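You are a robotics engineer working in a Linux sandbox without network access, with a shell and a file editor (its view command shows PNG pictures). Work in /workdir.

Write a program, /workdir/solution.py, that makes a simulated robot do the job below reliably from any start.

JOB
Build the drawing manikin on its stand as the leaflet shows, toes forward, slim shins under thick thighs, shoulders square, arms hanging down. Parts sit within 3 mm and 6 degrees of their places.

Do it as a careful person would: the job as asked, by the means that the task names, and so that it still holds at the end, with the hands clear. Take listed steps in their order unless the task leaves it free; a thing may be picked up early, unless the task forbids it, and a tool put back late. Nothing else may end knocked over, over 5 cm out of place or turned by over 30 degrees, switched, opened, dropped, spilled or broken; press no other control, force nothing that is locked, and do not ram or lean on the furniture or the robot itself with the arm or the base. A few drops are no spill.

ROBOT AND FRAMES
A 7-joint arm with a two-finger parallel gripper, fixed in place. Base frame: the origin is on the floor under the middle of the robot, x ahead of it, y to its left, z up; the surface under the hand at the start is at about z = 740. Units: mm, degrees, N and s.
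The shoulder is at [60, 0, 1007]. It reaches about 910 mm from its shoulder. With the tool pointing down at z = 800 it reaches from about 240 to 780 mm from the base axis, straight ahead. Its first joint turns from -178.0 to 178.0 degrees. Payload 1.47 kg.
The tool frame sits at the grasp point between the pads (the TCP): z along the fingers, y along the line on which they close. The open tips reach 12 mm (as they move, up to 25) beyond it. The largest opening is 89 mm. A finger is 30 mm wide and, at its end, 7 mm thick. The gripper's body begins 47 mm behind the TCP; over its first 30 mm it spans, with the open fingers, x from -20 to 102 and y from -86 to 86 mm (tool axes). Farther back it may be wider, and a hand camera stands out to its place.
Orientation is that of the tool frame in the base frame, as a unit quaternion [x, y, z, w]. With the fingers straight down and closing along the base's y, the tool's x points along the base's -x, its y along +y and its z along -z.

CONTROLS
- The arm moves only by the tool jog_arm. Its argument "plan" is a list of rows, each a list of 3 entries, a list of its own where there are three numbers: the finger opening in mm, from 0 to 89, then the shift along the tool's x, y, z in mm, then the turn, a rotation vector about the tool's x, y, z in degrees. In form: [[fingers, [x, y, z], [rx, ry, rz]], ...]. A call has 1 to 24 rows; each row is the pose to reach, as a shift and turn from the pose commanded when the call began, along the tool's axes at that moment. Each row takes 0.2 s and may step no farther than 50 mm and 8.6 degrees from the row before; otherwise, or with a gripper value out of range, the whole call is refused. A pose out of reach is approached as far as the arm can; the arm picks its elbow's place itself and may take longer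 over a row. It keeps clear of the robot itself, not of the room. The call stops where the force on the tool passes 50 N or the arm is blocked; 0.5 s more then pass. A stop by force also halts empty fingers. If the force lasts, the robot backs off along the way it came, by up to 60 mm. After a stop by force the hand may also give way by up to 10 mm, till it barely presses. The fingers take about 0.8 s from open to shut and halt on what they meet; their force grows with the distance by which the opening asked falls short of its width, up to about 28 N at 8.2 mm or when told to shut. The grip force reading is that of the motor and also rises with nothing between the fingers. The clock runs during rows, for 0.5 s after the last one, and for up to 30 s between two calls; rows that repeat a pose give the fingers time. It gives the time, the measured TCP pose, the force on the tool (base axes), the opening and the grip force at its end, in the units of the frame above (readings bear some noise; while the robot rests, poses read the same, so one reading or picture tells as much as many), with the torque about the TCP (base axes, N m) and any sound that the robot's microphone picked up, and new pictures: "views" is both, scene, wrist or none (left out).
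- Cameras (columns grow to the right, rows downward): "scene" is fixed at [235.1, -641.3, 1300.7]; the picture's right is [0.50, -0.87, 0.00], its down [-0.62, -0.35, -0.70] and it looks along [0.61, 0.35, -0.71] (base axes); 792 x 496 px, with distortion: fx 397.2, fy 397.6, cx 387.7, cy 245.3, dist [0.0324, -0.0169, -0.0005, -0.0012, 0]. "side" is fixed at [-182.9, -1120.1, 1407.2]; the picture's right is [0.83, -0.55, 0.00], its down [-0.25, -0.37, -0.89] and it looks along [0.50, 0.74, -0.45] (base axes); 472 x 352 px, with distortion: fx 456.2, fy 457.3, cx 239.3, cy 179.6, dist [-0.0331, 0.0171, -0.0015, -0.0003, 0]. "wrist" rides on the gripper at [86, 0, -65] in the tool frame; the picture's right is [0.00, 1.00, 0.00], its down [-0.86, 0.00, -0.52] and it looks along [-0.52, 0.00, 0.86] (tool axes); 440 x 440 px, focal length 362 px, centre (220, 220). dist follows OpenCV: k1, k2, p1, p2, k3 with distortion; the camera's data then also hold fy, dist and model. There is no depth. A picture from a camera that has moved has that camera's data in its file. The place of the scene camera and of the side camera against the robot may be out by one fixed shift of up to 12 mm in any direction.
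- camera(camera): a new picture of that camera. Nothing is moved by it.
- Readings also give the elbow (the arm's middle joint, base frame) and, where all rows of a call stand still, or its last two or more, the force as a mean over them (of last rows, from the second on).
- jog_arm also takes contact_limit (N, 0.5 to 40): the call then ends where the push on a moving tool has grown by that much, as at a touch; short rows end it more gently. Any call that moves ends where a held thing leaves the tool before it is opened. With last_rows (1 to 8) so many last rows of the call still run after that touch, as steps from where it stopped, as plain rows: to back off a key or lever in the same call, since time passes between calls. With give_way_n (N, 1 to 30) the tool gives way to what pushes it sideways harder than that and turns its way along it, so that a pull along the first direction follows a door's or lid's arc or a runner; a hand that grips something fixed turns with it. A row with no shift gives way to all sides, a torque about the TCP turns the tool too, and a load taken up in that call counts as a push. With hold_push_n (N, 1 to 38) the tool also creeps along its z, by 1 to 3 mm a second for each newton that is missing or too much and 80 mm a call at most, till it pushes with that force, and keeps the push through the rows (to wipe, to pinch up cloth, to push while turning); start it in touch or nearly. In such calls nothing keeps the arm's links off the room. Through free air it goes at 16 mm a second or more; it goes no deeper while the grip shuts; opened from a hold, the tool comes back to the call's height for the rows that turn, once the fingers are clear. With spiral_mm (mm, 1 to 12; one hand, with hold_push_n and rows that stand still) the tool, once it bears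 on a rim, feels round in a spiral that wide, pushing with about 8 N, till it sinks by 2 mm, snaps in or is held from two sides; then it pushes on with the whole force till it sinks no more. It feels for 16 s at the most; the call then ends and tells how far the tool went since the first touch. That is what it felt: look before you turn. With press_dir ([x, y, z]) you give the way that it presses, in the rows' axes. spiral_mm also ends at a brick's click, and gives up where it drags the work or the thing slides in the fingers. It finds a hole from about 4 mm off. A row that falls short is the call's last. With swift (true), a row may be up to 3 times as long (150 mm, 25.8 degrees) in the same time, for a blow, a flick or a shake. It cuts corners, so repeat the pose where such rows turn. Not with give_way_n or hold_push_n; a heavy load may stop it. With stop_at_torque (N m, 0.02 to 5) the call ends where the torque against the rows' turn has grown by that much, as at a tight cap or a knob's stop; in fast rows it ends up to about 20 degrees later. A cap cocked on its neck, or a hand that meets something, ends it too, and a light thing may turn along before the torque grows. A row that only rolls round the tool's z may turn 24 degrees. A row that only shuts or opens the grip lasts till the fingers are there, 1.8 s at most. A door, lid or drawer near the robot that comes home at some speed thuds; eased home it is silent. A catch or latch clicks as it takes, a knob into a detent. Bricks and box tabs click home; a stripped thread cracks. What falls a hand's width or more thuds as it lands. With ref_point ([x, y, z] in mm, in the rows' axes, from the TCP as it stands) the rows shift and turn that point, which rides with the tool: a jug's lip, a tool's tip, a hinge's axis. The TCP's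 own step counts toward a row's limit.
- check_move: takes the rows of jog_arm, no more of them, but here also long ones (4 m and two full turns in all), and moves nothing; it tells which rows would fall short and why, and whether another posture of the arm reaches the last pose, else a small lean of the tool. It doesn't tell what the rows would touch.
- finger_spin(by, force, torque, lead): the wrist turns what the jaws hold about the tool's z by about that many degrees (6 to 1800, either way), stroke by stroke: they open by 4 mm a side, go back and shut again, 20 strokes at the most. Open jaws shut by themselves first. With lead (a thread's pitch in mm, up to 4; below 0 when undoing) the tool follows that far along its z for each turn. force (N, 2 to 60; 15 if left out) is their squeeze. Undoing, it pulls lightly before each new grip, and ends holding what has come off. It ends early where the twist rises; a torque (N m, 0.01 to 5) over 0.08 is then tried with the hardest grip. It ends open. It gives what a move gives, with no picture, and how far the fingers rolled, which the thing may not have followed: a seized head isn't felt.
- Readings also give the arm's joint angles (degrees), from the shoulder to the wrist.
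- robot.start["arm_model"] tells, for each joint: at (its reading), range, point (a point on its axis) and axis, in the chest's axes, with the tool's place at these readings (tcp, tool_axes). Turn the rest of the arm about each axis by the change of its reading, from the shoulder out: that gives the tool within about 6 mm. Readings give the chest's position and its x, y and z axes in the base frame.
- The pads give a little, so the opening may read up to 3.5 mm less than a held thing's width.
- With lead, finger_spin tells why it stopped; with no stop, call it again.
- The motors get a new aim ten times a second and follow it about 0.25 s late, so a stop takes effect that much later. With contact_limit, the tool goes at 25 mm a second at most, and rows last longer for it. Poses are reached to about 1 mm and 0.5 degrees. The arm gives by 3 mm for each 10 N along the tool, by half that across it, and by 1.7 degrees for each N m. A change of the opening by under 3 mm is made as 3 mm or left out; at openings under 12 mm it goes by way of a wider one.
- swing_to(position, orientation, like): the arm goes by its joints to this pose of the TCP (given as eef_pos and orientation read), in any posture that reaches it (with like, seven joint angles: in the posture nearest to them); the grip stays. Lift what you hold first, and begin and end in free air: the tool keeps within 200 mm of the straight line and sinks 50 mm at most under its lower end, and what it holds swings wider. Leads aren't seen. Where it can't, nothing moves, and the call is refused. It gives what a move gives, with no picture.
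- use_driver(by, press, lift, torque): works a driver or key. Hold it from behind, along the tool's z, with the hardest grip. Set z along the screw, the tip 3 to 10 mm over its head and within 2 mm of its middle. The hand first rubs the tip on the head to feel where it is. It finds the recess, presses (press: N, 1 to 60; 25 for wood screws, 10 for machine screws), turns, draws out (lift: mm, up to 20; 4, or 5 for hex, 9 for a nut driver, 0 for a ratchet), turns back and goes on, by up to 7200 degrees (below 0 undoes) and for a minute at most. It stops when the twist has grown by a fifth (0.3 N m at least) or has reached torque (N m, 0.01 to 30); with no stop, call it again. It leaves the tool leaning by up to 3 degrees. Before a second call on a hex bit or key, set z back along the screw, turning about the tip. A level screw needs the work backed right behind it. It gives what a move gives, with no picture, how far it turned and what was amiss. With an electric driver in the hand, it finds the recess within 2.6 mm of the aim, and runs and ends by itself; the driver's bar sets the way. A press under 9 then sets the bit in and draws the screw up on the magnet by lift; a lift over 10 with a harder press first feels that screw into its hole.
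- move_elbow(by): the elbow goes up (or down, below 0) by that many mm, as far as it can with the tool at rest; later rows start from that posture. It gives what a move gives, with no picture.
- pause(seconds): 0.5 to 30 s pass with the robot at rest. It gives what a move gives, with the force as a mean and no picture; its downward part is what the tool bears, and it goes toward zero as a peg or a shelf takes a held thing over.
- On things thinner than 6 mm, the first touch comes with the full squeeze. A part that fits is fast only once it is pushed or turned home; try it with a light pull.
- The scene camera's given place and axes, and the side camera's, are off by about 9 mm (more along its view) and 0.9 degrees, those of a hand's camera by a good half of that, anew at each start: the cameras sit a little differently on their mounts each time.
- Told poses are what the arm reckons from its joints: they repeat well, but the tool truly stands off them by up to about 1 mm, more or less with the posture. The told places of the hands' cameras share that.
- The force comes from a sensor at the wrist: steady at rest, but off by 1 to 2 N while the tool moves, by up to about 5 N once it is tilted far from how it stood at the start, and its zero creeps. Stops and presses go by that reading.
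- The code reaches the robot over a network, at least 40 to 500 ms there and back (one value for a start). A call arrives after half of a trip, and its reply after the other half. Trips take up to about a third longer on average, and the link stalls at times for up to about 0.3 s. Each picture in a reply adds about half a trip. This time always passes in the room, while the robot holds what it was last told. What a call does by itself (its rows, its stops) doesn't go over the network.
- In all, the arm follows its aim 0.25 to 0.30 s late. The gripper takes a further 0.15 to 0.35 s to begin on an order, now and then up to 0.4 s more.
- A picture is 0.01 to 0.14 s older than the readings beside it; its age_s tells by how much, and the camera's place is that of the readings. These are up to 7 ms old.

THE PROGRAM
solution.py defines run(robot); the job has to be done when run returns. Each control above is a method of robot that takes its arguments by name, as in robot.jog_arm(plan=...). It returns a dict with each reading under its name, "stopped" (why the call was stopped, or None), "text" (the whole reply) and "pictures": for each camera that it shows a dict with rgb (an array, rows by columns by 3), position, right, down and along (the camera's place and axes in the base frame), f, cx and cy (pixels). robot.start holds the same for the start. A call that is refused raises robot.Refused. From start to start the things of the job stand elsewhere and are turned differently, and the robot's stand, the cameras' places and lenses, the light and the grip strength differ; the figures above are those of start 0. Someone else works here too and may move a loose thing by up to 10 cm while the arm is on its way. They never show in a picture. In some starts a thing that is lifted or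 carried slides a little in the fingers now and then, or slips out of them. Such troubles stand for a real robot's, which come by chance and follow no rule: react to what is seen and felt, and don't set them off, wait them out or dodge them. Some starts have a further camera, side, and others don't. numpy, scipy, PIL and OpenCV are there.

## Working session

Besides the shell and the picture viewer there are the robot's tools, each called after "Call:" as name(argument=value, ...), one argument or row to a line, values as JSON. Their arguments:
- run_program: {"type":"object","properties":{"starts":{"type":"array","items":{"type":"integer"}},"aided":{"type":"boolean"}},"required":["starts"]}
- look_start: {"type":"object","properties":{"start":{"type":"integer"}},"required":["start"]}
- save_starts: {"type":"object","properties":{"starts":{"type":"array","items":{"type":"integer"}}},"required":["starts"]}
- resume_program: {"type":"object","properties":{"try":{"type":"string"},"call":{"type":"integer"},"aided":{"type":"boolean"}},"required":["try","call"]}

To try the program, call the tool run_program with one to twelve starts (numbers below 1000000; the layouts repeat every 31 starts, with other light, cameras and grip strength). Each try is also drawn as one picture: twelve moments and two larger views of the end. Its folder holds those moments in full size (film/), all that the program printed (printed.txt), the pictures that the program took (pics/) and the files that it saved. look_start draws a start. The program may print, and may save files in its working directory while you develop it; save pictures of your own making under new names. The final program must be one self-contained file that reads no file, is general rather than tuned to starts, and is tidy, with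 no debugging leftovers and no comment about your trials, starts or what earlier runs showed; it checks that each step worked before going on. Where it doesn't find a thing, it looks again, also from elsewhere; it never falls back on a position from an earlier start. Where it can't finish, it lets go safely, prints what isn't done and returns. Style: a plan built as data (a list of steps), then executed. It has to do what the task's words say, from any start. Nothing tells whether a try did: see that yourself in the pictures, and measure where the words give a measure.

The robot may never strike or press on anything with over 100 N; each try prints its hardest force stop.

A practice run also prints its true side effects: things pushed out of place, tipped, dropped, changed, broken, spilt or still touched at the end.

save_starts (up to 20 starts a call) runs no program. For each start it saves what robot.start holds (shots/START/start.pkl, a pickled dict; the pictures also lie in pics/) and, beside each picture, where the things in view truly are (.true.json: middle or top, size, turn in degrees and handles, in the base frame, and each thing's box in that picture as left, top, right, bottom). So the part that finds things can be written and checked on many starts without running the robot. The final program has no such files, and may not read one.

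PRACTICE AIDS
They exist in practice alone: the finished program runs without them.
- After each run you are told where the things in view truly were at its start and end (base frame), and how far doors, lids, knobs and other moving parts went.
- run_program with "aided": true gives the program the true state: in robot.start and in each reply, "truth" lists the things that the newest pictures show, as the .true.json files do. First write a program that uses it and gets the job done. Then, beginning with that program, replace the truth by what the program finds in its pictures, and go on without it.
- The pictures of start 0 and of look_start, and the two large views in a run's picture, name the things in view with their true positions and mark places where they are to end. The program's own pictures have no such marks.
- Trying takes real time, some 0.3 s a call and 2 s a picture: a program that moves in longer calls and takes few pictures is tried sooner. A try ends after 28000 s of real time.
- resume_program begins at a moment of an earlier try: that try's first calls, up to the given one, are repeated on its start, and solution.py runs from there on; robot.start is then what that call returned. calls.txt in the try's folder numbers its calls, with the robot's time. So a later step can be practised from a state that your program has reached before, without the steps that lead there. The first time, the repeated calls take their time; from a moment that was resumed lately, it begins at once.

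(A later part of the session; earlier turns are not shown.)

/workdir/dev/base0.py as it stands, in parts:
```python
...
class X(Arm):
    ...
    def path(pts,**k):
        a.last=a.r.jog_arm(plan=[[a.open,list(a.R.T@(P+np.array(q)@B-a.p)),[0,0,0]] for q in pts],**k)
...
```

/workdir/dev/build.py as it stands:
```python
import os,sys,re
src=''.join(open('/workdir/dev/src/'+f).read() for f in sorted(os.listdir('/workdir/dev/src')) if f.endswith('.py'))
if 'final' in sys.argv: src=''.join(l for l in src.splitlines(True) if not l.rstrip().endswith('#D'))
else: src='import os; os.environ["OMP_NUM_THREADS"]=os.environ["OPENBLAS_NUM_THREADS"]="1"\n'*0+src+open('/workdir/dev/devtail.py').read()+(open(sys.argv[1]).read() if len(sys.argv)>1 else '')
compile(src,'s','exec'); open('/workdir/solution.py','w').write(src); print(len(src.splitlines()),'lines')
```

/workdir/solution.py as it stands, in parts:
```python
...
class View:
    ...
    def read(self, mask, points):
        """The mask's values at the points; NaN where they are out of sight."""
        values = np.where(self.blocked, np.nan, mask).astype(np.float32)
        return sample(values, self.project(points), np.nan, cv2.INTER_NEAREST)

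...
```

```bash
cd /workdir/dev; diff src_044/6_builder.py src/6_builder.py; cat tmp/h6.py; for r in 039 044; do for d in ../runs/${r}_*; do echo -n "$(basename $d): "; grep -E " gap |STEP (left|right) arm" $d/notes.txt | awk '{ if ($3=="STEP") printf "| "; else printf "%s ", $4 }'; echo; done; done
```

```text
341c341,342
<         whether the pin is in. It sees least well how far forward the hole is.
---
>         whether the pin is in. It sees least well how far off the hole is, and takes it for
>         a little too near; a pin that misses turns the chest, which tells on which side.
346c347,348
<         for aside in (0, 0, 1.5, -1.5, 2.8, -2.8):
---
>         aside, mouths = 0.5 * grasp.hold[1, 2], []
>         for _ in range(5):
349,350c351,353
<             mouth = nearest(holes, origin(goal))
<             entry = shift(mouth - carry(goal, ARM_PIN)) @ goal @ shift(Y * aside)
---
>             mouths.append(carry(inv(goal), nearest(holes, origin(goal))) - ARM_PIN)
>             aside -= np.clip(2.2 * (mouths[-1] - mouths[-2:][0])[1], -1.4, 1.4)
>             entry, home = goal @ shift(mouths[-1] + Y * aside), goal @ shift(mouths[-1] * Z)
356,357c359,360
<             if self.pin_gap(grasp) < step.depth - 3:
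<                 return self.work_in(step, grasp, shift(Z * origin(entry - goal)[2]) @ goal)
---
>             if self.pin_gap(grasp) < step.depth - 3 and self.work_in(step, grasp, home):
>                 return self.finish(step, grasp)
367c370
<     def ease(self, frame, along):
---
>     def ease(self, frame, along, asides=(0,)):
370c373
<         Whenever the pin comes level with the hole, the figure's weight slides it farther on.
---
>         Whenever the pin comes in line with the hole, the figure's weight slides it farther on.
373,377c376,377
<         for rise in (1.6, -1.2, 1, 0):
<             stop = self.push(frame, (along, 0, rise), 0.35, touch=3)  #D
<             note("ease", rise, stop, origin(inv(frame) @ self.hand.load.thing.pose))  #D
<             continue  #D
<             self.push(frame, (along, 0, rise), 0.35, touch=3)
---
>         for aside, rise in product(asides, (1.6, -1.2, 1, 0)):
>             self.push(frame, (along, aside, rise), 0.35, touch=3)
393,397c393,401
<         """Pushes the caught pin home, which also brings the figure upright."""
<         self.ease(home, 4)
<         along = -0.3
<         for past, allowed in ((3, 1.3), (5, 1.3), (7, 2.3)):
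<             self.ease(home, -past)
---
>         """Pushes the pin home, which also brings the figure upright; tells if it was caught.
> 
>         A pin that binds is swayed in by small stages, for the figure pushes back most when
>         it leans only a little.
>         """
>         stages, asides, along = (4, -3), [0], -0.3
>         for allowed in (1.3, 1.3, 2.3, 2.3):
>             for stage in stages:
>                 self.ease(home, stage, asides)
400,402c404,407
<             if gap < allowed:
<                 return self.finish(step, grasp)
<             along = max(along - gap, -2.5)
---
>             if not allowed < gap < step.depth - 3:
>                 return gap <= allowed
>             stages, along = np.arange(gap - 4, -7, -2.2), max(along - gap, -2.5)
>             asides = np.multiply((1, -1, 0), min(gap / 2, 3))
import sys; sys.path.insert(0,'/workdir/dev')
from rv import *
import re
rows=[]
for d in sorted(sum((glob.glob(f'/workdir/runs/{r}_*') for r in sys.argv[1:]),[])):
    L=open(d+'/notes.txt').readlines(); cur=None
    for l in L:
        w=l.split()
        if len(w)<3 or not w[1].isdigit(): continue
        if w[2]=='load' and w[3]=='arm': marks=float(w[-2])
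        if w[2]=='sight' and 'chest' in l: ch=np.array(re.findall(r'\[([^\]]*)\]',l)[0].split(),float)
        if w[2]=='mouth': cur=dict(run=d[14:],n=int(w[1]),aside=float(w[3]),gaps=[],marks=marks,ch=ch,mouth=np.array(re.findall(r'\[([^\]]*)\]',l)[0].split(),float)); rows.append(cur)
        if w[2]=='gap': cur['gaps'].append(float(w[3]))
for r in rows:
    if not r['gaps']: continue
    out=[]
    for n in (r['n'],r['n']+1):
        D=pickle.load(open(f"/workdir/runs/{r['run']}/v/%03d.pkl"%n,'rb'))
        arm=[t for t in D['things'] if t[4]][0][1]; st=[t for t in D['things'] if t[3]=='stand'][0][1]
        c=carry(arm,SHAPES['arm'].box[0].mean(0))
        T=[t for t in D['truth'] if 'arm' in t['name'] and norm(np.array(t['centre'])-c)<15]
        out.append(wrap(T[0]['yaw']-heading(axis(arm,0)),180) if T else np.nan)
    r['err']=out
for r in sorted((r for r in rows if r['gaps']),key=lambda r:(r['gaps'][-1]<2.3,len(r['gaps'])==2,r['run'])):
    if not (len(r['gaps'])==2 and r['gaps'][-1]<2.3): print(r['run'],r['n'],r['aside'],'err',np.round(r['err'],1),'marks',r['marks'],'chest yaw',r['ch'][5],'mouth y',r['mouth'][1],r['gaps'])
G=[r for r in rows if len(r['gaps'])==2 and r['gaps'][-1]<2.3]
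E=np.array([r['err'] for r in G]); print(len(G),'good: err sd',np.nanstd(E,0),'quantiles',np.nanquantile(np.abs(E[:,0]),[.5,.9,1]),'marks',np.quantile([r['marks'] for r in G],[0,.1,.5,.9]))
print()
R=[]
for r in rows:
    if not r['gaps']: continue
    ld=lambda n:pickle.load(open(f"/workdir/runs/{r['run']}/v/%03d.pkl"%n,'rb'))
    D=ld(r['n']+1); arm=[t for t in D['things'] if t[4]][0][1]; chest=[t for t in D['things'] if t[3]=='chest'][0][1]
    s=np.sign(axis(arm,1)@axis(D['pose'],2)); y=axis(arm,1)*s
    T=[t for n in (r['n']-2,r['n']-1,r['n']) for t in ld(n)['truth'] if 'chest' in t['name']]
    c=carry(arm,SHAPES['arm'].box[0].mean(0)); A=[t for t in D['truth'] if 'arm' in t['name'] and norm(np.array(t['centre'])-c)<15]
    ec=np.array(T[0]['centre'])-carry(chest,SHAPES['chest'].box[0].mean(0)) if T else np.full(3,np.nan)
    ea=np.array(A[0]['centre'])-c if A else np.full(3,np.nan)
    R.append([ec@y,ea@y,ec[2],ea[2],r['gaps'][0]>14])
    if r['gaps'][0]>14 or r['aside']: print(r['run'],r['n'],'aside (depth)',r['aside']*s,'chest yaw %.1f'%(r['ch'][5]*s),'mouth %.2f'%((r['mouth'][1]-r['aside'])*s),np.round(R[-1][:4],1),r['gaps'])
R=np.array(R); print(np.nanmean(R,0),np.nanstd(R,0),np.isfinite(R).sum(0))
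039_start1: | 12.20 0.60 | 11.80 -0.60 
039_start105: 
039_start106: | 12.20 4.20 4.20 4.20 | 12.20 2.20 0.20 | 15.80 16.60 11.40 0.20 
039_start107: | 10.60 1.00 | 12.60 -0.20 
039_start108: | 11.80 1.40 1.40 1.40 | 11.00 0.20 
039_start109: | | 12.20 1.00 | 11.80 -0.60 
039_start110: | 11.40 0.20 | 12.20 -0.60 
039_start111: | 11.80 -0.20 | 12.20 -0.60 
039_start112: 
039_start113: | 11.40 0.60 | 11.00 -0.20 
039_start114: | 11.40 -0.20 | 13.00 -0.20 
039_start115: | 11.80 -0.60 | | 12.60 0.60 
044_start105: | 12.60 0.20 | 15.80 12.60 -0.20 
044_start116: | 11.00 1.00 | 11.80 0.60 
044_start117: | 12.20 -0.60 | 11.80 0.20 
044_start118: | 11.00 -0.60 | 12.60 0.60 
044_start119: | 11.40 0.20 | 13.80 0.20 
044_start120: | 11.80 -0.20 | 12.20 1.00 
044_start121: | 13.00 12.20 11.80 11.80 | | 11.80 0.20 | 17.00 15.00 14.20 14.60 11.40 15.80 14.60 14.60 | 11.80 10.20 9.40 8.60 | 13.80 0.20 
044_start122: | 11.80 -0.20 | 12.60 0.20 
044_start123: | 12.60 0.60 | 16.20 15.80 15.00 12.20 1.00 
044_start124: | 12.60 0.20 | 11.80 0.60 
044_start127: | 11.80 0.20 | 12.20 0.60 
044_start5048: | 11.80 -0.60 | 13.40 0.20 
```

```bash
cd /workdir/dev; cp -r src src_045; python build.py final; cd ..; awk 'length>100{print FILENAME": "FNR": "length}' solution.py; grep -nE "note\(|#D|log_view|begin\(|traceback|pickle|open\(|truth" solution.py; python - <<'EOF'
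import ast,re
s=open('/workdir/solution.py').read(); t=ast.parse(s)
names=[]
for n in ast.walk(t):
    if isinstance(n,(ast.Import,ast.ImportFrom)): names+=[a.asname or a.name for a in n.names]
    if isinstance(n,(ast.FunctionDef,ast.ClassDef)): names.append(n.name)
for n in t.body:
    if isinstance(n,ast.Assign):
        for x in ast.walk(n.targets[0]):
            if isinstance(x,ast.Name): names.append(x.id)
print([n for n in names if len(re.findall(r'\b'+re.escape(n)+r'\b',s))<2])
EOF
python -c "import sys; sys.path.insert(0,'/workdir'); import solution"; rm -rf /workdir/__pycache__
```

```text
2082 lines
[]
```

Call:
run_program(
  starts=[130,131,132,133,134,135,136,137,138,139,140,141],
  aided=false,
)

```text
start 130: the program ran to its end; ended at 1056 s after 558 calls; force stops 0; side effects: none; picture: runs/048_start130/film.png
truly, at the start (base frame, mm): manikin stand middle [391.0, 432.0, 774.0], turned 111.0 degrees; manikin foot middle [-62.0, 583.0, 757.0], turned 154.0 degrees; manikin shin middle [126.0, 702.0, 791.0], turned 94.0 degrees; manikin thigh middle [123.0, 553.0, 795.0], turned -122.0 degrees; manikin foot middle [486.0, 188.0, 757.0], turned 163.0 degrees; manikin shin middle [306.0, 238.0, 791.0], turned 129.0 degrees; manikin thigh middle [343.0, 302.0, 795.0], turned 23.0 degrees; manikin hips middle [234.0, 450.0, 783.0], turned 22.0 degrees; manikin waist ball middle [254.0, 620.0, 759.0], turned -121.0 degrees; manikin chest middle [569.0, 281.0, 787.0], turned 84.0 degrees; manikin head middle [209.0, 299.0, 775.0], turned 31.0 degrees; manikin arm middle [9.0, 682.0, 757.0], turned 136.0 degrees; manikin arm middle [566.0, 145.0, 757.0], turned -44.0 degrees; manikin work board middle [286.0, 412.0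, 750.0], turned -44.0 degrees; manikin leaflet middle [518.0, 626.0, 873.0], turned -54.0 degrees
truly, at the end (base frame, mm): manikin stand middle [391.0, 431.0, 774.0], turned 81.0 degrees; manikin foot middle [377.0, 413.0, 777.0], turned -100.0 degrees; manikin shin middle [394.0, 451.0, 827.0], turned 21.0 degrees; manikin thigh middle [394.0, 451.0, 901.0], turned -83.0 degrees; manikin foot middle [383.0, 452.0, 777.0], turned -98.0 degrees; manikin shin middle [388.0, 412.0, 827.0], turned 126.0 degrees; manikin thigh middle [388.0, 412.0, 901.0], turned 150.0 degrees; manikin hips middle [391.0, 431.0, 967.0], turned -99.0 degrees; manikin waist ball middle [391.0, 431.0, 977.0], turned -50.0 degrees; manikin chest middle [391.0, 431.0, 1025.0], turned -99.0 degrees; manikin head middle [391.0, 431.0, 1075.0], turned 41.0 degrees; manikin arm middle [396.0, 463.0, 975.0], turned 81.0 degrees; manikin arm middle [386.0, 399.0, 975.0], turned -99.0 degrees; manikin work board middle [286.0, 412.0, 750.0], turned -44.0 degrees
right foot: the fingers missed the foot
The manikin is built.

start 131: the program ran to its end; ended at 1296 s after 805 calls; force stops 0; side effects: none; picture: runs/048_start131/film.png
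truly, at the start (base frame, mm): manikin stand middle [361.0, 265.0, 774.0], turned 139.0 degrees; manikin foot middle [9.0, 505.0, 757.0], turned 92.0 degrees; manikin shin middle [297.0, 195.0, 791.0], turned 5.0 degrees; manikin thigh middle [357.0, 465.0, 795.0], turned -144.0 degrees; manikin foot middle [446.0, 155.0, 757.0], turned 93.0 degrees; manikin shin middle [444.0, 50.0, 791.0], turned -112.0 degrees; manikin thigh middle [715.0, 198.0, 795.0], turned 48.0 degrees; manikin hips middle [134.0, 501.0, 783.0], turned -105.0 degrees; manikin waist ball middle [295.0, 391.0, 759.0], turned -156.0 degrees; manikin chest middle [539.0, 119.0, 787.0], turned 83.0 degrees; manikin head middle [750.0, 116.0, 775.0], turned -138.0 degrees; manikin arm middle [92.0, 588.0, 757.0], turned 137.0 degrees; manikin arm middle [653.0, 56.0, 757.0], turned -43.0 degrees
truly, at the end (base frame, mm): manikin stand middle [362.0, 266.0, 774.0], turned -146.0 degrees; manikin foot middle [385.0, 267.0, 777.0], turned 34.0 degrees; manikin shin middle [345.0, 255.0, 827.0], turned 147.0 degrees; manikin thigh middle [378.0, 277.0, 901.0], turned -163.0 degrees; manikin foot middle [351.0, 245.0, 777.0], turned 33.0 degrees; manikin shin middle [378.0, 277.0, 827.0], turned 60.0 degrees; manikin thigh middle [345.0, 255.0, 901.0], turned 162.0 degrees; manikin hips middle [362.0, 266.0, 967.0], turned -146.0 degrees; manikin waist ball middle [362.0, 267.0, 977.0], turned 88.0 degrees; manikin chest middle [362.0, 267.0, 1025.0], turned 34.0 degrees; manikin head middle [362.0, 267.0, 1075.0], turned -33.0 degrees; manikin arm middle [335.0, 250.0, 975.0], turned -146.0 degrees; manikin arm middle [388.0, 285.0, 975.0], turned 34.0 degrees; manikin leaflet middle [647.0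, 478.0, 873.0], turned -45.0 degrees; manikin work board middle [371.0, 321.0, 750.0], turned -43.0 degrees
right thigh: the right thigh did not stay on its pin
right thigh: the thigh is not where it was
right thigh: the thigh is not where it was
right thigh: the thigh slipped in the fingers
The manikin is built.

start 132: the program ran to its end; ended at 970 s after 613 calls; force stops 0; side effects: none; picture: runs/048_start132/film.png
truly, at the start (base frame, mm): manikin stand middle [349.0, 384.0, 774.0], turned -168.0 degrees; manikin foot middle [147.0, 452.0, 757.0], turned 176.0 degrees; manikin shin middle [76.0, 432.0, 791.0], turned 15.0 degrees; manikin thigh middle [342.0, 564.0, 795.0], turned -2.0 degrees; manikin foot middle [730.0, 137.0, 757.0], turned 130.0 degrees; manikin shin middle [390.0, 59.0, 782.0], turned -140.0 degrees; manikin thigh middle [515.0, 303.0, 795.0], turned 128.0 degrees; manikin hips middle [226.0, 246.0, 783.0], turned 64.0 degrees; manikin waist ball middle [147.0, 539.0, 759.0], turned 135.0 degrees; manikin chest middle [375.0, 221.0, 787.0], turned 9.0 degrees; manikin head middle [452.0, 179.0, 775.0], turned 54.0 degrees; manikin arm middle [117.0, 579.0, 757.0], turned 135.0 degrees; manikin arm middle [663.0, 32.0, 757.0], turned -45.0 degrees; manikin work board middle [389.0, 304.0, 750.0], turned -45.0 degrees
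truly, at the end (base frame, mm): manikin stand middle [349.0, 385.0, 774.0], turned -147.0 degrees; manikin foot middle [339.0, 364.0, 777.0], turned 34.0 degrees; manikin shin middle [366.0, 396.0, 827.0], turned 0.0 degrees; manikin thigh middle [332.0, 374.0, 901.0], turned -178.0 degrees; manikin foot middle [372.0, 386.0, 777.0], turned 33.0 degrees; manikin shin middle [332.0, 374.0, 827.0], turned 128.0 degrees; manikin thigh middle [366.0, 396.0, 901.0], turned -160.0 degrees; manikin hips middle [349.0, 385.0, 967.0], turned 33.0 degrees; manikin waist ball middle [349.0, 385.0, 977.0], turned 64.0 degrees; manikin chest middle [349.0, 385.0, 1025.0], turned 33.0 degrees; manikin head middle [349.0, 385.0, 1075.0], turned -84.0 degrees; manikin arm middle [322.0, 368.0, 975.0], turned -147.0 degrees; manikin arm middle [376.0, 403.0, 975.0], turned 34.0 degrees; manikin leaflet middle [654.0, 444.0, 873.0], turned -46.0 degrees; manikin work board middle [389.0, 304.0, 750.0], turned -45.0 degrees
left foot: the fingers missed the foot
The manikin is built.

start 133: the program ran to its end; ended at 1144 s after 627 calls; force stops 0; side effects: none; picture: runs/048_start133/film.png
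truly, at the start (base frame, mm): manikin stand middle [520.0, -141.0, 774.0], turned -17.0 degrees; manikin foot middle [500.0, -282.0, 757.0], turned -58.0 degrees; manikin shin middle [543.0, 237.0, 791.0], turned -23.0 degrees; manikin thigh middle [323.0, 158.0, 795.0], turned -25.0 degrees; manikin foot middle [501.0, -552.0, 755.0], turned -10.0 degrees; manikin shin middle [405.0, -427.0, 791.0], turned 16.0 degrees; manikin thigh middle [377.0, -45.0, 795.0], turned -17.0 degrees; manikin hips middle [471.0, 169.0, 783.0], turned 150.0 degrees; manikin waist ball middle [425.0, 38.0, 759.0], turned 99.0 degrees; manikin chest middle [571.0, -393.0, 787.0], turned -180.0 degrees; manikin head middle [423.0, -246.0, 775.0], turned -87.0 degrees; manikin arm middle [439.0, 284.0, 757.0], turned 89.0 degrees; manikin arm middle [421.0, -488.0, 757.0], turned -91.0 degrees; manikin work board middle [428.0, -102.0, 750.0], turned -91.0 degrees; manikin leaflet middle [747.0, -62.0, 873.0], turned -90.0 degrees
truly, at the end (base frame, mm): manikin stand middle [521.0, -140.0, 774.0], turned -32.0 degrees; manikin foot middle [532.0, -161.0, 777.0], turned -33.0 degrees; manikin shin middle [504.0, -129.0, 827.0], turned 159.0 degrees; manikin thigh middle [504.0, -129.0, 901.0], turned -48.0 degrees; manikin foot middle [498.0, -139.0, 777.0], turned -32.0 degrees; manikin shin middle [538.0, -151.0, 827.0], turned 1.0 degrees; manikin thigh middle [538.0, -150.0, 901.0], turned -9.0 degrees; manikin hips middle [521.0, -140.0, 967.0], turned 148.0 degrees; manikin waist ball middle [521.0, -140.0, 977.0], turned -67.0 degrees; manikin chest middle [521.0, -140.0, 1025.0], turned -33.0 degrees; manikin head middle [521.0, -140.0, 1075.0], turned 39.0 degrees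; manikin arm middle [495.0, -123.0, 975.0], turned 148.0 degrees; manikin arm middle [548.0, -157.0, 975.0], turned -31.0 degrees; manikin work board middle [428.0, -102.0, 750.0], turned -91.0 degrees
left foot: the foot sits badly in the fingers
The manikin is built.

start 134: the program ran to its end; ended at 902 s after 580 calls; force stops 0; side effects: none; picture: runs/048_start134/film.png
truly, at the start (base frame, mm): manikin stand middle [559.0, 272.0, 774.0], turned -175.0 degrees; manikin foot middle [486.0, 149.0, 757.0], turned 57.0 degrees; manikin shin middle [348.0, 177.0, 791.0], turned -138.0 degrees; manikin thigh middle [286.0, 499.0, 795.0], turned -140.0 degrees; manikin foot middle [714.0, 145.0, 757.0], turned 98.0 degrees; manikin shin middle [758.0, -33.0, 782.0], turned 149.0 degrees; manikin thigh middle [763.0, 193.0, 795.0], turned -22.0 degrees; manikin hips middle [289.0, 590.0, 783.0], turned -24.0 degrees; manikin waist ball middle [344.0, 382.0, 759.0], turned -164.0 degrees; manikin chest middle [396.0, 148.0, 787.0], turned -136.0 degrees; manikin head middle [644.0, -63.0, 775.0], turned -58.0 degrees; manikin arm middle [170.0, 571.0, 757.0], turned 135.0 degrees; manikin arm middle [716.0, 24.0, 757.0], turned -45.0 degrees; manikin work board middle [442.0, 296.0, 750.0], turned -45.0 degrees
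truly, at the end (base frame, mm): manikin stand middle [559.0, 272.0, 774.0], turned 175.0 degrees; manikin foot middle [577.0, 258.0, 777.0], turned -5.0 degrees; manikin shin middle [539.0, 274.0, 827.0], turned -112.0 degrees; manikin thigh middle [579.0, 270.0, 901.0], turned 95.0 degrees; manikin foot middle [538.0, 262.0, 777.0], turned -4.0 degrees; manikin shin middle [579.0, 270.0, 827.0], turned 157.0 degrees; manikin thigh middle [539.0, 274.0, 901.0], turned -49.0 degrees; manikin hips middle [559.0, 272.0, 967.0], turned -6.0 degrees; manikin waist ball middle [559.0, 272.0, 977.0], turned -142.0 degrees; manikin chest middle [559.0, 272.0, 1025.0], turned 174.0 degrees; manikin head middle [559.0, 272.0, 1075.0], turned 1.0 degrees; manikin arm middle [528.0, 276.0, 975.0], turned 174.0 degrees; manikin arm middle [591.0, 269.0, 975.0], turned -6.0 degrees; manikin work board middle [442.0, 296.0, 750.0], turned -45.0 degrees
right shin: the shin is not where it was
The manikin is built.

start 135: the program ran to its end; ended at 732 s after 477 calls; force stops 0; side effects: none; picture: runs/048_start135/film.png
truly, at the start (base frame, mm): manikin stand middle [255.0, 273.0, 774.0], turned -122.0 degrees; manikin foot middle [495.0, 189.0, 757.0], turned 22.0 degrees; manikin shin middle [414.0, 221.0, 791.0], turned 6.0 degrees; manikin thigh middle [374.0, 457.0, 795.0], turned 59.0 degrees; manikin foot middle [460.0, 411.0, 757.0], turned 62.0 degrees; manikin shin middle [735.0, 106.0, 791.0], turned 179.0 degrees; manikin thigh middle [520.0, 8.0, 795.0], turned 122.0 degrees; manikin hips middle [303.0, 595.0, 783.0], turned 149.0 degrees; manikin waist ball middle [345.0, 332.0, 759.0], turned 113.0 degrees; manikin chest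 middle [577.0, 126.0, 787.0], turned 104.0 degrees; manikin head middle [690.0, 203.0, 775.0], turned -176.0 degrees; manikin arm middle [123.0, 562.0, 757.0], turned 135.0 degrees; manikin arm middle [674.0, 20.0, 757.0], turned -45.0 degrees; manikin work board middle [398.0, 290.0, 750.0], turned -45.0 degrees
truly, at the end (base frame, mm): manikin stand middle [255.0, 272.0, 774.0], turned -121.0 degrees; manikin foot middle [255.0, 296.0, 777.0], turned -122.0 degrees; manikin shin middle [244.0, 255.0, 827.0], turned -61.0 degrees; manikin thigh middle [244.0, 255.0, 901.0], turned 136.0 degrees; manikin foot middle [234.0, 262.0, 777.0], turned -121.0 degrees; manikin shin middle [265.0, 289.0, 827.0], turned 178.0 degrees; manikin thigh middle [265.0, 289.0, 901.0], turned 153.0 degrees; manikin hips middle [254.0, 272.0, 967.0], turned 58.0 degrees; manikin waist ball middle [254.0, 272.0, 977.0], turned -105.0 degrees; manikin chest middle [254.0, 272.0, 1025.0], turned -122.0 degrees; manikin head middle [254.0, 273.0, 1075.0], turned 15.0 degrees; manikin arm middle [238.0, 245.0, 975.0], turned -122.0 degrees; manikin arm middle [271.0, 299.0, 975.0], turned 58.0 degrees; manikin work board middle [398.0, 290.0, 750.0], turned -45.0 degrees; manikin leaflet middle [664.0, 492.0, 873.0], turned -51.0 degrees
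The manikin is built.

start 136: the program ran to its end; ended at 1554 s after 895 calls; force stops 0; side effects: none; picture: runs/048_start136/film.png
truly, at the start (base frame, mm): manikin stand middle [408.0, 475.0, 774.0], turned -10.0 degrees; manikin foot middle [490.0, 249.0, 757.0], turned -27.0 degrees; manikin shin middle [148.0, 577.0, 791.0], turned 55.0 degrees; manikin thigh middle [344.0, 578.0, 795.0], turned 94.0 degrees; manikin foot middle [265.0, 388.0, 757.0], turned 101.0 degrees; manikin shin middle [483.0, 139.0, 791.0], turned 7.0 degrees; manikin thigh middle [533.0, 373.0, 795.0], turned -120.0 degrees; manikin hips middle [257.0, 624.0, 783.0], turned -108.0 degrees; manikin waist ball middle [87.0, 524.0, 759.0], turned 100.0 degrees; manikin chest middle [349.0, 213.0, 787.0], turned -105.0 degrees; manikin head middle [473.0, 67.0, 775.0], turned -133.0 degrees; manikin arm middle [118.0, 663.0, 757.0], turned 133.0 degrees; manikin arm middle [644.0, 96.0, 757.0], turned -47.0 degrees; manikin work board middle [380.0, 378.0, 750.0], turned -47.0 degrees; manikin leaflet middle [602.0, 620.0, 873.0], turned -47.0 degrees
truly, at the end (base frame, mm): manikin stand middle [408.0, 474.0, 774.0], turned 14.0 degrees; manikin foot middle [392.0, 458.0, 777.0], turned 15.0 degrees; manikin shin middle [389.0, 470.0, 827.0], turned 46.0 degrees; manikin thigh middle [389.0, 470.0, 901.0], turned 106.0 degrees; manikin foot middle [431.0, 467.0, 777.0], turned 14.0 degrees; manikin shin middle [428.0, 479.0, 827.0], turned 105.0 degrees; manikin thigh middle [428.0, 479.0, 901.0], turned 106.0 degrees; manikin hips middle [408.0, 475.0, 967.0], turned -167.0 degrees; manikin waist ball middle [409.0, 475.0, 977.0], turned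 66.0 degrees; manikin chest middle [408.0, 475.0, 1025.0], turned 14.0 degrees; manikin head middle [408.0, 475.0, 1075.0], turned 168.0 degrees; manikin arm middle [377.0, 469.0, 975.0], turned -167.0 degrees; manikin arm middle [439.0, 483.0, 975.0], turned 13.0 degrees; manikin work board middle [380.0, 378.0, 750.0], turned -47.0 degrees; manikin leaflet middle [602.0, 620.0, 873.0], turned -47.0 degrees
left foot: the foot slipped in the fingers
left shin: the shin slipped in the fingers
waist ball: the waist ball slipped in the fingers
chest: something new lies by the chest
chest: the chest slipped in the fingers
head: the head slipped in the fingers
The manikin is built.

start 137: the program ran to its end; ended at 1578 s after 933 calls; force stops 0; side effects: none; picture: runs/048_start137/film.png
truly, at the start (base frame, mm): manikin stand middle [528.0, 444.0, 774.0], turned -45.0 degrees; manikin foot middle [300.0, 612.0, 757.0], turned -152.0 degrees; manikin shin middle [417.0, 356.0, 791.0], turned 6.0 degrees; manikin thigh middle [517.0, 315.0, 795.0], turned 158.0 degrees; manikin foot middle [413.0, 519.0, 757.0], turned -145.0 degrees; manikin shin middle [595.0, 511.0, 791.0], turned 90.0 degrees; manikin thigh middle [575.0, 352.0, 795.0], turned 169.0 degrees; manikin hips middle [233.0, 512.0, 783.0], turned -5.0 degrees; manikin waist ball middle [271.0, 416.0, 759.0], turned 173.0 degrees; manikin chest middle [643.0, 398.0, 787.0], turned -62.0 degrees; manikin head middle [520.0, 179.0, 775.0], turned 166.0 degrees; manikin arm middle [226.0, 689.0, 757.0], turned 135.0 degrees; manikin arm middle [769.0, 138.0, 757.0], turned -45.0 degrees
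truly, at the end (base frame, mm): manikin stand middle [529.0, 443.0, 774.0], turned -90.0 degrees; manikin foot middle [517.0, 423.0, 777.0], turned -90.0 degrees; manikin shin middle [529.0, 423.0, 827.0], turned -50.0 degrees; manikin thigh middle [529.0, 423.0, 901.0], turned -143.0 degrees; manikin foot middle [517.0, 463.0, 777.0], turned -90.0 degrees; manikin shin middle [529.0, 463.0, 827.0], turned 155.0 degrees; manikin thigh middle [529.0, 463.0, 901.0], turned 143.0 degrees; manikin hips middle [529.0, 442.0, 967.0], turned -90.0 degrees; manikin waist ball middle [529.0, 442.0, 977.0], turned -133.0 degrees; manikin chest middle [529.0, 443.0, 1025.0], turned -90.0 degrees; manikin head middle [529.0, 443.0, 1075.0], turned 90.0 degrees; manikin arm middle [529.0, 474.0, 975.0], turned 90.0 degrees; manikin arm middle [529.0, 409.0, 975.0], turned -90.0 degrees; manikin work board middle [496.0, 412.0, 750.0], turned -45.0 degrees
right arm: the right arm does not go home
right arm: the hand was stopped on its way
The manikin is built.

start 138: the program ran to its end; ended at 1074 s after 620 calls; force stops 0; side effects: none; picture: runs/048_start138/film.png
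truly, at the start (base frame, mm): manikin stand middle [312.0, 233.0, 774.0], turned -28.0 degrees; manikin foot middle [534.0, 245.0, 757.0], turned -83.0 degrees; manikin shin middle [362.0, 508.0, 791.0], turned 113.0 degrees; manikin thigh middle [211.0, 391.0, 795.0], turned 165.0 degrees; manikin foot middle [662.0, 109.0, 757.0], turned -74.0 degrees; manikin shin middle [613.0, 238.0, 791.0], turned -100.0 degrees; manikin thigh middle [497.0, 402.0, 795.0], turned -158.0 degrees; manikin hips middle [82.0, 406.0, 783.0], turned 74.0 degrees; manikin waist ball middle [290.0, 572.0, 759.0], turned 156.0 degrees; manikin chest middle [465.0, 17.0, 787.0], turned 23.0 degrees; manikin head middle [573.0, 54.0, 775.0], turned 59.0 degrees; manikin arm middle [155.0, 551.0, 757.0], turned 134.0 degrees; manikin arm middle [688.0, -9.0, 757.0], turned -46.0 degrees; manikin work board middle [420.0, 270.0, 750.0], turned -46.0 degrees; manikin leaflet middle [602.0, 516.0, 873.0], turned -49.0 degrees
truly, at the end (base frame, mm): manikin stand middle [375.0, 196.0, 774.0], turned 23.0 degrees; manikin foot middle [398.0, 192.0, 777.0], turned 22.0 degrees; manikin shin middle [356.0, 188.0, 827.0], turned -73.0 degrees; manikin thigh middle [393.0, 204.0, 901.0], turned -169.0 degrees; manikin foot middle [361.0, 177.0, 777.0], turned 23.0 degrees; manikin shin middle [394.0, 203.0, 827.0], turned 44.0 degrees; manikin thigh middle [356.0, 188.0, 901.0], turned -78.0 degrees; manikin hips middle [375.0, 196.0, 967.0], turned 23.0 degrees; manikin waist ball middle [375.0, 196.0, 977.0], turned 29.0 degrees; manikin chest middle [375.0, 196.0, 1025.0], turned 23.0 degrees; manikin head middle [375.0, 196.0, 1075.0], turned -145.0 degrees; manikin arm middle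 [404.0, 208.0, 975.0], turned 23.0 degrees; manikin arm middle [346.0, 183.0, 975.0], turned -157.0 degrees; manikin work board middle [420.0, 270.0, 750.0], turned -46.0 degrees
stand: the fingers missed the stand
left thigh: the thigh slipped in the fingers
The manikin is built.

start 139: the program ran to its end; ended at 869 s after 541 calls; force stops 0; side effects: none; picture: runs/048_start139/film.png
truly, at the start (base frame, mm): manikin stand middle [463.0, 426.0, 774.0], turned -44.0 degrees; manikin foot middle [331.0, 427.0, 757.0], turned -109.0 degrees; manikin shin middle [268.0, 728.0, 791.0], turned -76.0 degrees; manikin thigh middle [417.0, 549.0, 795.0], turned -148.0 degrees; manikin foot middle [356.0, 346.0, 757.0], turned 40.0 degrees; manikin shin middle [440.0, 288.0, 791.0], turned 4.0 degrees; manikin thigh middle [659.0, 344.0, 795.0], turned -156.0 degrees; manikin hips middle [174.0, 430.0, 783.0], turned 60.0 degrees; manikin waist ball middle [339.0, 563.0, 759.0], turned -174.0 degrees; manikin chest middle [457.0, 158.0, 787.0], turned -60.0 degrees; manikin head middle [509.0, 332.0, 775.0], turned -57.0 degrees; manikin arm middle [156.0, 665.0, 757.0], turned 136.0 degrees; manikin arm middle [709.0, 125.0, 757.0], turned -44.0 degrees; manikin work board middle [431.0, 394.0, 750.0], turned -44.0 degrees; manikin leaflet middle [674.0, 581.0, 873.0], turned -42.0 degrees
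truly, at the end (base frame, mm): manikin stand middle [463.0, 427.0, 774.0], turned -94.0 degrees; manikin foot middle [449.0, 408.0, 777.0], turned -94.0 degrees; manikin shin middle [464.0, 447.0, 827.0], turned 137.0 degrees; manikin thigh middle [461.0, 407.0, 901.0], turned 118.0 degrees; manikin foot middle [452.0, 447.0, 777.0], turned -94.0 degrees; manikin shin middle [461.0, 407.0, 827.0], turned -124.0 degrees; manikin thigh middle [464.0, 447.0, 901.0], turned 48.0 degrees; manikin hips middle [462.0, 427.0, 967.0], turned -93.0 degrees; manikin waist ball middle [462.0, 427.0, 977.0], turned 153.0 degrees; manikin chest middle [462.0, 427.0, 1025.0], turned 86.0 degrees; manikin head middle [462.0, 427.0, 1075.0], turned -47.0 degrees; manikin arm middle [464.0, 458.0, 975.0], turned 86.0 degrees; manikin arm middle [460.0, 395.0, 975.0], turned -95.0 degrees; manikin work board middle [431.0, 394.0, 750.0], turned -44.0 degrees; manikin leaflet middle [674.0, 581.0, 873.0], turned -42.0 degrees
The manikin is built.

start 140: the program ran to its end; ended at 846 s after 507 calls; force stops 0; side effects: none; picture: runs/048_start140/film.png
truly, at the start (base frame, mm): manikin stand middle [393.0, 361.0, 774.0], turned 125.0 degrees; manikin foot middle [219.0, 385.0, 757.0], turned -51.0 degrees; manikin shin middle [172.0, 445.0, 791.0], turned -12.0 degrees; manikin thigh middle [486.0, 497.0, 795.0], turned 148.0 degrees; manikin foot middle [339.0, 264.0, 757.0], turned -7.0 degrees; manikin shin middle [817.0, 164.0, 791.0], turned 90.0 degrees; manikin thigh middle [542.0, 353.0, 795.0], turned 154.0 degrees; manikin hips middle [344.0, 557.0, 783.0], turned -15.0 degrees; manikin waist ball middle [116.0, 499.0, 759.0], turned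 95.0 degrees; manikin chest middle [698.0, 148.0, 787.0], turned -4.0 degrees; manikin head middle [594.0, 31.0, 775.0], turned 148.0 degrees; manikin arm middle [197.0, 604.0, 757.0], turned 135.0 degrees; manikin arm middle [741.0, 54.0, 757.0], turned -45.0 degrees; manikin work board middle [468.0, 328.0, 750.0], turned -45.0 degrees
truly, at the end (base frame, mm): manikin stand middle [394.0, 360.0, 774.0], turned 66.0 degrees; manikin foot middle [391.0, 383.0, 777.0], turned -114.0 degrees; manikin shin middle [385.0, 342.0, 827.0], turned 91.0 degrees; manikin thigh middle [401.0, 378.0, 901.0], turned -47.0 degrees; manikin foot middle [375.0, 347.0, 777.0], turned -114.0 degrees; manikin shin middle [402.0, 378.0, 827.0], turned -55.0 degrees; manikin thigh middle [385.0, 342.0, 901.0], turned 37.0 degrees; manikin hips middle [393.0, 360.0, 967.0], turned 66.0 degrees; manikin waist ball middle [393.0, 360.0, 977.0], turned -53.0 degrees; manikin chest middle [394.0, 360.0, 1025.0], turned 66.0 degrees; manikin head middle [394.0, 360.0, 1075.0], turned -172.0 degrees; manikin arm middle [407.0, 388.0, 975.0], turned 66.0 degrees; manikin arm middle [381.0, 330.0, 975.0], turned -114.0 degrees; manikin work board middle [468.0, 328.0, 750.0], turned -45.0 degrees
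The manikin is built.

start 141: the program ran to its end; ended at 854 s after 552 calls; force stops 0; side effects: none; picture: runs/048_start141/film.png
truly, at the start (base frame, mm): manikin stand middle [457.0, 311.0, 774.0], turned 49.0 degrees; manikin foot middle [284.0, 297.0, 757.0], turned -145.0 degrees; manikin shin middle [297.0, 224.0, 791.0], turned 139.0 degrees; manikin thigh middle [341.0, 273.0, 795.0], turned 131.0 degrees; manikin foot middle [477.0, 40.0, 757.0], turned -152.0 degrees; manikin shin middle [538.0, 370.0, 791.0], turned 8.0 degrees; manikin thigh middle [331.0, 475.0, 795.0], turned 38.0 degrees; manikin hips middle [59.0, 426.0, 783.0], turned -106.0 degrees; manikin waist ball middle [259.0, 385.0, 759.0], turned -151.0 degrees; manikin chest middle [655.0, 189.0, 787.0], turned -132.0 degrees; manikin head middle [556.0, 130.0, 775.0], turned -74.0 degrees; manikin arm middle [76.0, 622.0, 757.0], turned 135.0 degrees; manikin arm middle [618.0, 71.0, 757.0], turned -45.0 degrees
truly, at the end (base frame, mm): manikin stand middle [458.0, 309.0, 774.0], turned 60.0 degrees; manikin foot middle [458.0, 333.0, 777.0], turned -121.0 degrees; manikin shin middle [448.0, 292.0, 827.0], turned -56.0 degrees; manikin thigh middle [468.0, 327.0, 901.0], turned -7.0 degrees; manikin foot middle [438.0, 298.0, 777.0], turned -121.0 degrees; manikin shin middle [468.0, 327.0, 827.0], turned -115.0 degrees; manikin thigh middle [447.0, 292.0, 901.0], turned -134.0 degrees; manikin hips middle [458.0, 310.0, 967.0], turned -120.0 degrees; manikin waist ball middle [457.0, 309.0, 977.0], turned 87.0 degrees; manikin chest middle [458.0, 309.0, 1025.0], turned 60.0 degrees; manikin head middle [458.0, 309.0, 1075.0], turned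 44.0 degrees; manikin arm middle [475.0, 336.0, 975.0], turned 60.0 degrees; manikin arm middle [442.0, 282.0, 975.0], turned -119.0 degrees
The manikin is built.
```

```bash
cd /workdir; cp solution.py dev/final_048.py; ls runs/048_start137 runs/048_start137/film; ls runs/048_start137/pics | wc -l; head -5 runs/048_start137/calls.txt; cat runs/048_start137/printed.txt; du -sh runs; df -h . | tail -1; cat dev/tmp/fin.py
```

```text
runs/048_start137:
calls.txt
film
film.png
pics
printed.txt
solution.py

runs/048_start137/film:
00_0s.png
01_36s.png
02_120s.png
03_175s.png
04_243s.png
05_379s.png
06_522s.png
07_798s.png
08_933s.png
09_1093s.png
10_1369s.png
11_1578s.png
312
1 0.9 s jog_arm
2 3.7 s swing_to
3 6.1 s swing_to
4 8.6 s swing_to
5 9.7 s pause
right arm: the right arm does not go home
right arm: the hand was stopped on its way
The manikin is built.
12G	runs
/dev/vda        252G   14G   68G  17% /
import sys,glob,pickle,numpy as np
for d in sorted(sum((glob.glob(f'/workdir/runs/{r}_*') for r in sys.argv[1:]),[])):
    if 'is built' not in open(d+'/printed.txt').read(): continue
    T={}
    for f in sorted(glob.glob(d+'/v/*.pkl'))[-4:]:
        for t in pickle.load(open(f,'rb'))['truth'] or []: T[(t['name'][8:],tuple(t['centre']))]=t
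    S=[t for (n,_),t in T.items() if n=='stand']
    if not S: continue
    s=S[0]; a=np.radians(s['yaw']); R=np.array([[np.cos(a),np.sin(a)],[-np.sin(a),np.cos(a)]])
    print(d[14:],*[f"{n[:2]}{np.int32(np.round(R@(np.array(c[:2])-s['centre'][:2])))}{c[2]:.0f}/{(t['yaw']-s['yaw']+90)%180-90:.0f}/{t['tilt']}" for (n,c),t in T.items() if n in('foot','hips','chest','arm','head')])
```

View /workdir/runs/048_start137/film.png

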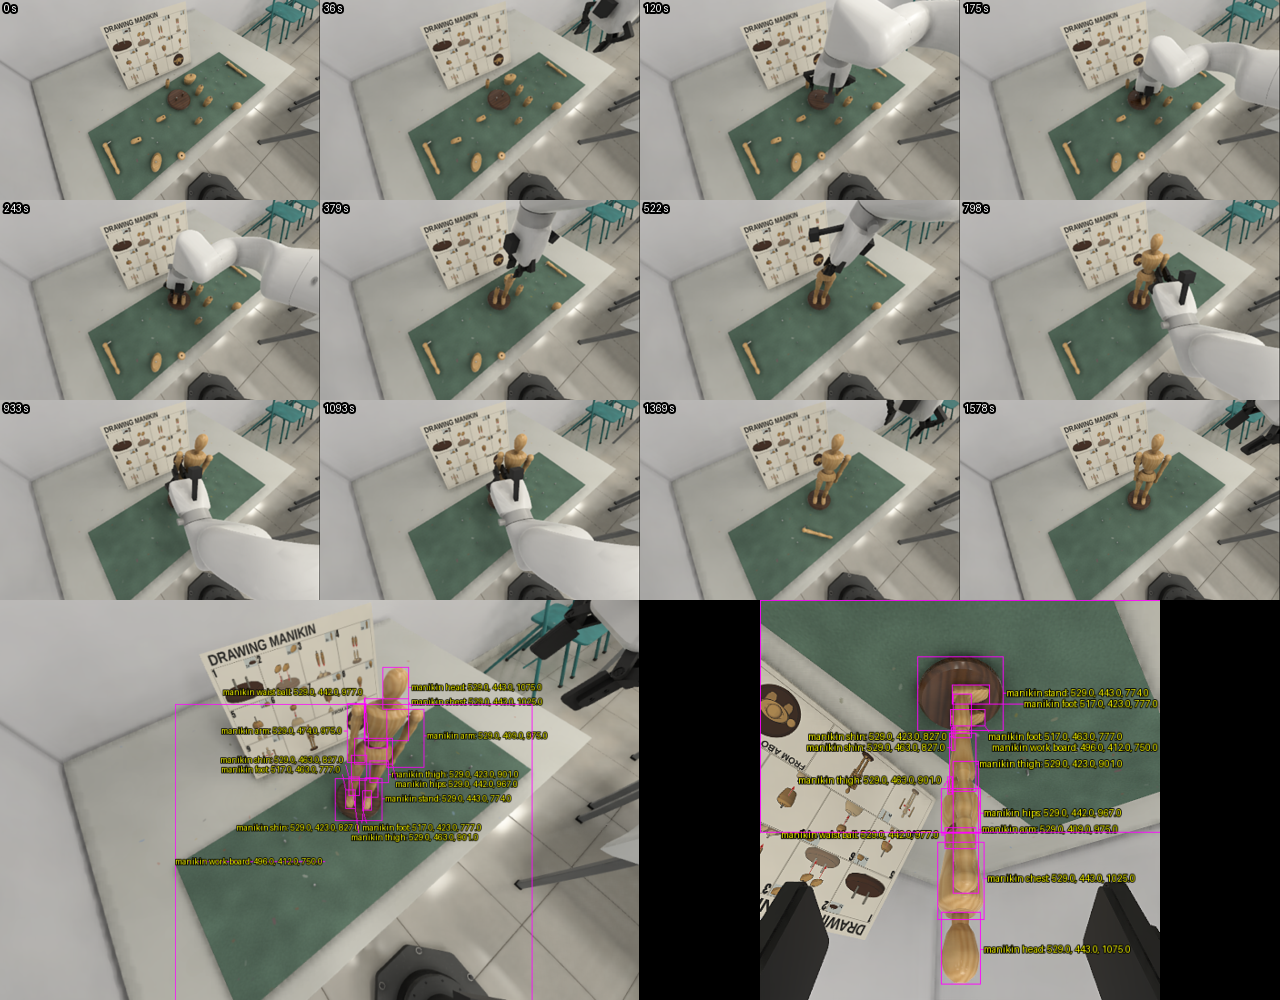

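```bash
cd /workdir/dev; cat > tmp/ends.py <<'EOF'
import numpy as np,sys
# per start: stand, foot, foot, shin, shin, thigh, thigh, hips, ball, chest, head, arm, arm  (x y z yaw)
names='foot foot shin shin thigh thigh hips ball chest head arm arm'.split()
want=dict(foot=(20,-11.6,777),shin=(20,0,827),thigh=(20,0,901),hips=(0,0,967),ball=(0,0,977),chest=(0,0,1025),head=(0,0,1075),arm=(32,0,975))
for line in open(sys.argv[1]):
    k,r=line.split(':'); P=np.array([p.split() for p in r.split(';')],float); s,P=P[0],P[1:]
    yaw=s[3]+180*(abs((P[0,3]-s[3]+180)%360-180)>90); a=np.radians(yaw); R=np.array([[np.cos(a),np.sin(a)],[-np.sin(a),np.cos(a)]])
    d=[];t=[]
    for n,p in zip(names,P):
        u=R@(p[:2]-s[:2]); d.append(np.linalg.norm(np.r_[abs(u[0]),u[1],p[2]]-want[n]))
        if n=='foot': t.append(abs((p[3]-yaw+180)%360-180))
        if n in('hips','chest','arm'): t.append(abs((p[3]-yaw+90)%180-90))
    print(k,'worst %.1f mm (%s)'%(max(d),names[np.argmax(d)]),'worst turn %d'%max(t))
EOF
cat > tmp/e048.txt <<'EOF'
130:391 431 774 81;377 413 777 -100;383 452 777 -98;394 451 827 0;388 412 827 0;394 451 901 0;388 412 901 0;391 431 967 -99;391 431 977 0;391 431 1025 -99;391 431 1075 0;396 463 975 81;386 399 975 -99
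131:362 266 774 -146;385 267 777 34;351 245 777 33;345 255 827 0;378 277 827 0;378 277 901 0;345 255 901 0;362 266 967 -146;362 267 977 0;362 267 1025 34;362 267 1075 0;335 250 975 -146;388 285 975 34
132:349 385 774 -147;339 364 777 34;372 386 777 33;366 396 827 0;332 374 827 0;332 374 901 0;366 396 901 0;349 385 967 33;349 385 977 0;349 385 1025 33;349 385 1075 0;322 368 975 -147;376 403 975 34
133:521 -140 774 -32;532 -161 777 -33;498 -139 777 -32;504 -129 827 0;538 -151 827 0;504 -129 901 0;538 -150 901 0;521 -140 967 148;521 -140 977 0;521 -140 1025 -33;521 -140 1075 0;495 -123 975 148;548 -157 975 -31
134:559 272 774 175;577 258 777 -5;538 262 777 -4;539 274 827 0;579 270 827 0;579 270 901 0;539 274 901 0;559 272 967 -6;559 272 977 0;559 272 1025 174;559 272 1075 0;528 276 975 174;591 269 975 -6
135:255 272 774 -121;255 296 777 -122;234 262 777 -121;244 255 827 0;265 289 827 0;244 255 901 0;265 289 901 0;254 272 967 58;254 272 977 0;254 272 1025 -122;254 273 1075 0;238 245 975 -122;271 299 975 58
136:408 474 774 14;392 458 777 15;431 467 777 14;389 470 827 0;428 479 827 0;389 470 901 0;428 479 901 0;408 475 967 -167;409 475 977 0;408 475 1025 14;408 475 1075 0;377 469 975 -167;439 483 975 13
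137:529 443 774 -90;517 423 777 -90;517 463 777 -90;529 423 827 0;529 463 827 0;529 423 901 0;529 463 901 0;529 442 967 -90;529 442 977 0;529 443 1025 -90;529 443 1075 0;529 474 975 90;529 409 975 -90
138:375 196 774 23;398 192 777 22;361 177 777 23;356 188 827 0;394 203 827 0;393 204 901 0;356 188 901 0;375 196 967 23;375 196 977 0;375 196 1025 23;375 196 1075 0;404 208 975 23;346 183 975 -157
139:463 427 774 -94;449 408 777 -94;452 447 777 -94;464 447 827 0;461 407 827 0;461 407 901 0;464 447 901 0;462 427 967 -93;462 427 977 0;462 427 1025 86;462 427 1075 0;464 458 975 86;460 395 975 -95
140:394 360 774 66;391 383 777 -114;375 347 777 -114;385 342 827 0;402 378 827 0;401 378 901 0;385 342 901 0;393 360 967 66;393 360 977 0;394 360 1025 66;394 360 1075 0;407 388 975 66;381 330 975 -114
141:458 309 774 60;458 333 777 -121;438 298 777 -121;448 292 827 0;468 327 827 0;468 327 901 0;447 292 901 0;458 310 967 -120;457 309 977 0;458 309 1025 60;458 309 1075 0;475 336 975 60;442 282 975 -119
EOF
python tmp/ends.py tmp/e048.txt; python - <<'EOF'
import cv2,glob,numpy as np
ims=[]
for s in range(130,142):
    im=cv2.imread(sorted(glob.glob(f'/workdir/runs/048_start{s}/film/*.png'))[-1]); 
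    im=cv2.resize(im,(480,300),interpolation=cv2.INTER_AREA); cv2.putText(im,str(s),(5,22),0,.8,(0,0,255),2); ims.append(im)
cv2.imwrite('/tmp/a.png',np.vstack([np.hstack(ims[i:i+3]) for i in range(0,12,3)]))
EOF
```

```text
130 worst 0.8 mm (shin) worst turn 1
131 worst 2.0 mm (arm) worst turn 1
132 worst 0.6 mm (arm) worst turn 1
133 worst 1.1 mm (arm) worst turn 1
134 worst 1.5 mm (arm) worst turn 1
135 worst 1.4 mm (head) worst turn 1
136 worst 2.7 mm (arm) worst turn 1
137 worst 2.0 mm (arm) worst turn 0
138 worst 1.1 mm (foot) worst turn 1
139 worst 1.5 mm (arm) worst turn 1
140 worst 1.2 mm (arm) worst turn 0
141 worst 1.2 mm (arm) worst turn 1
```

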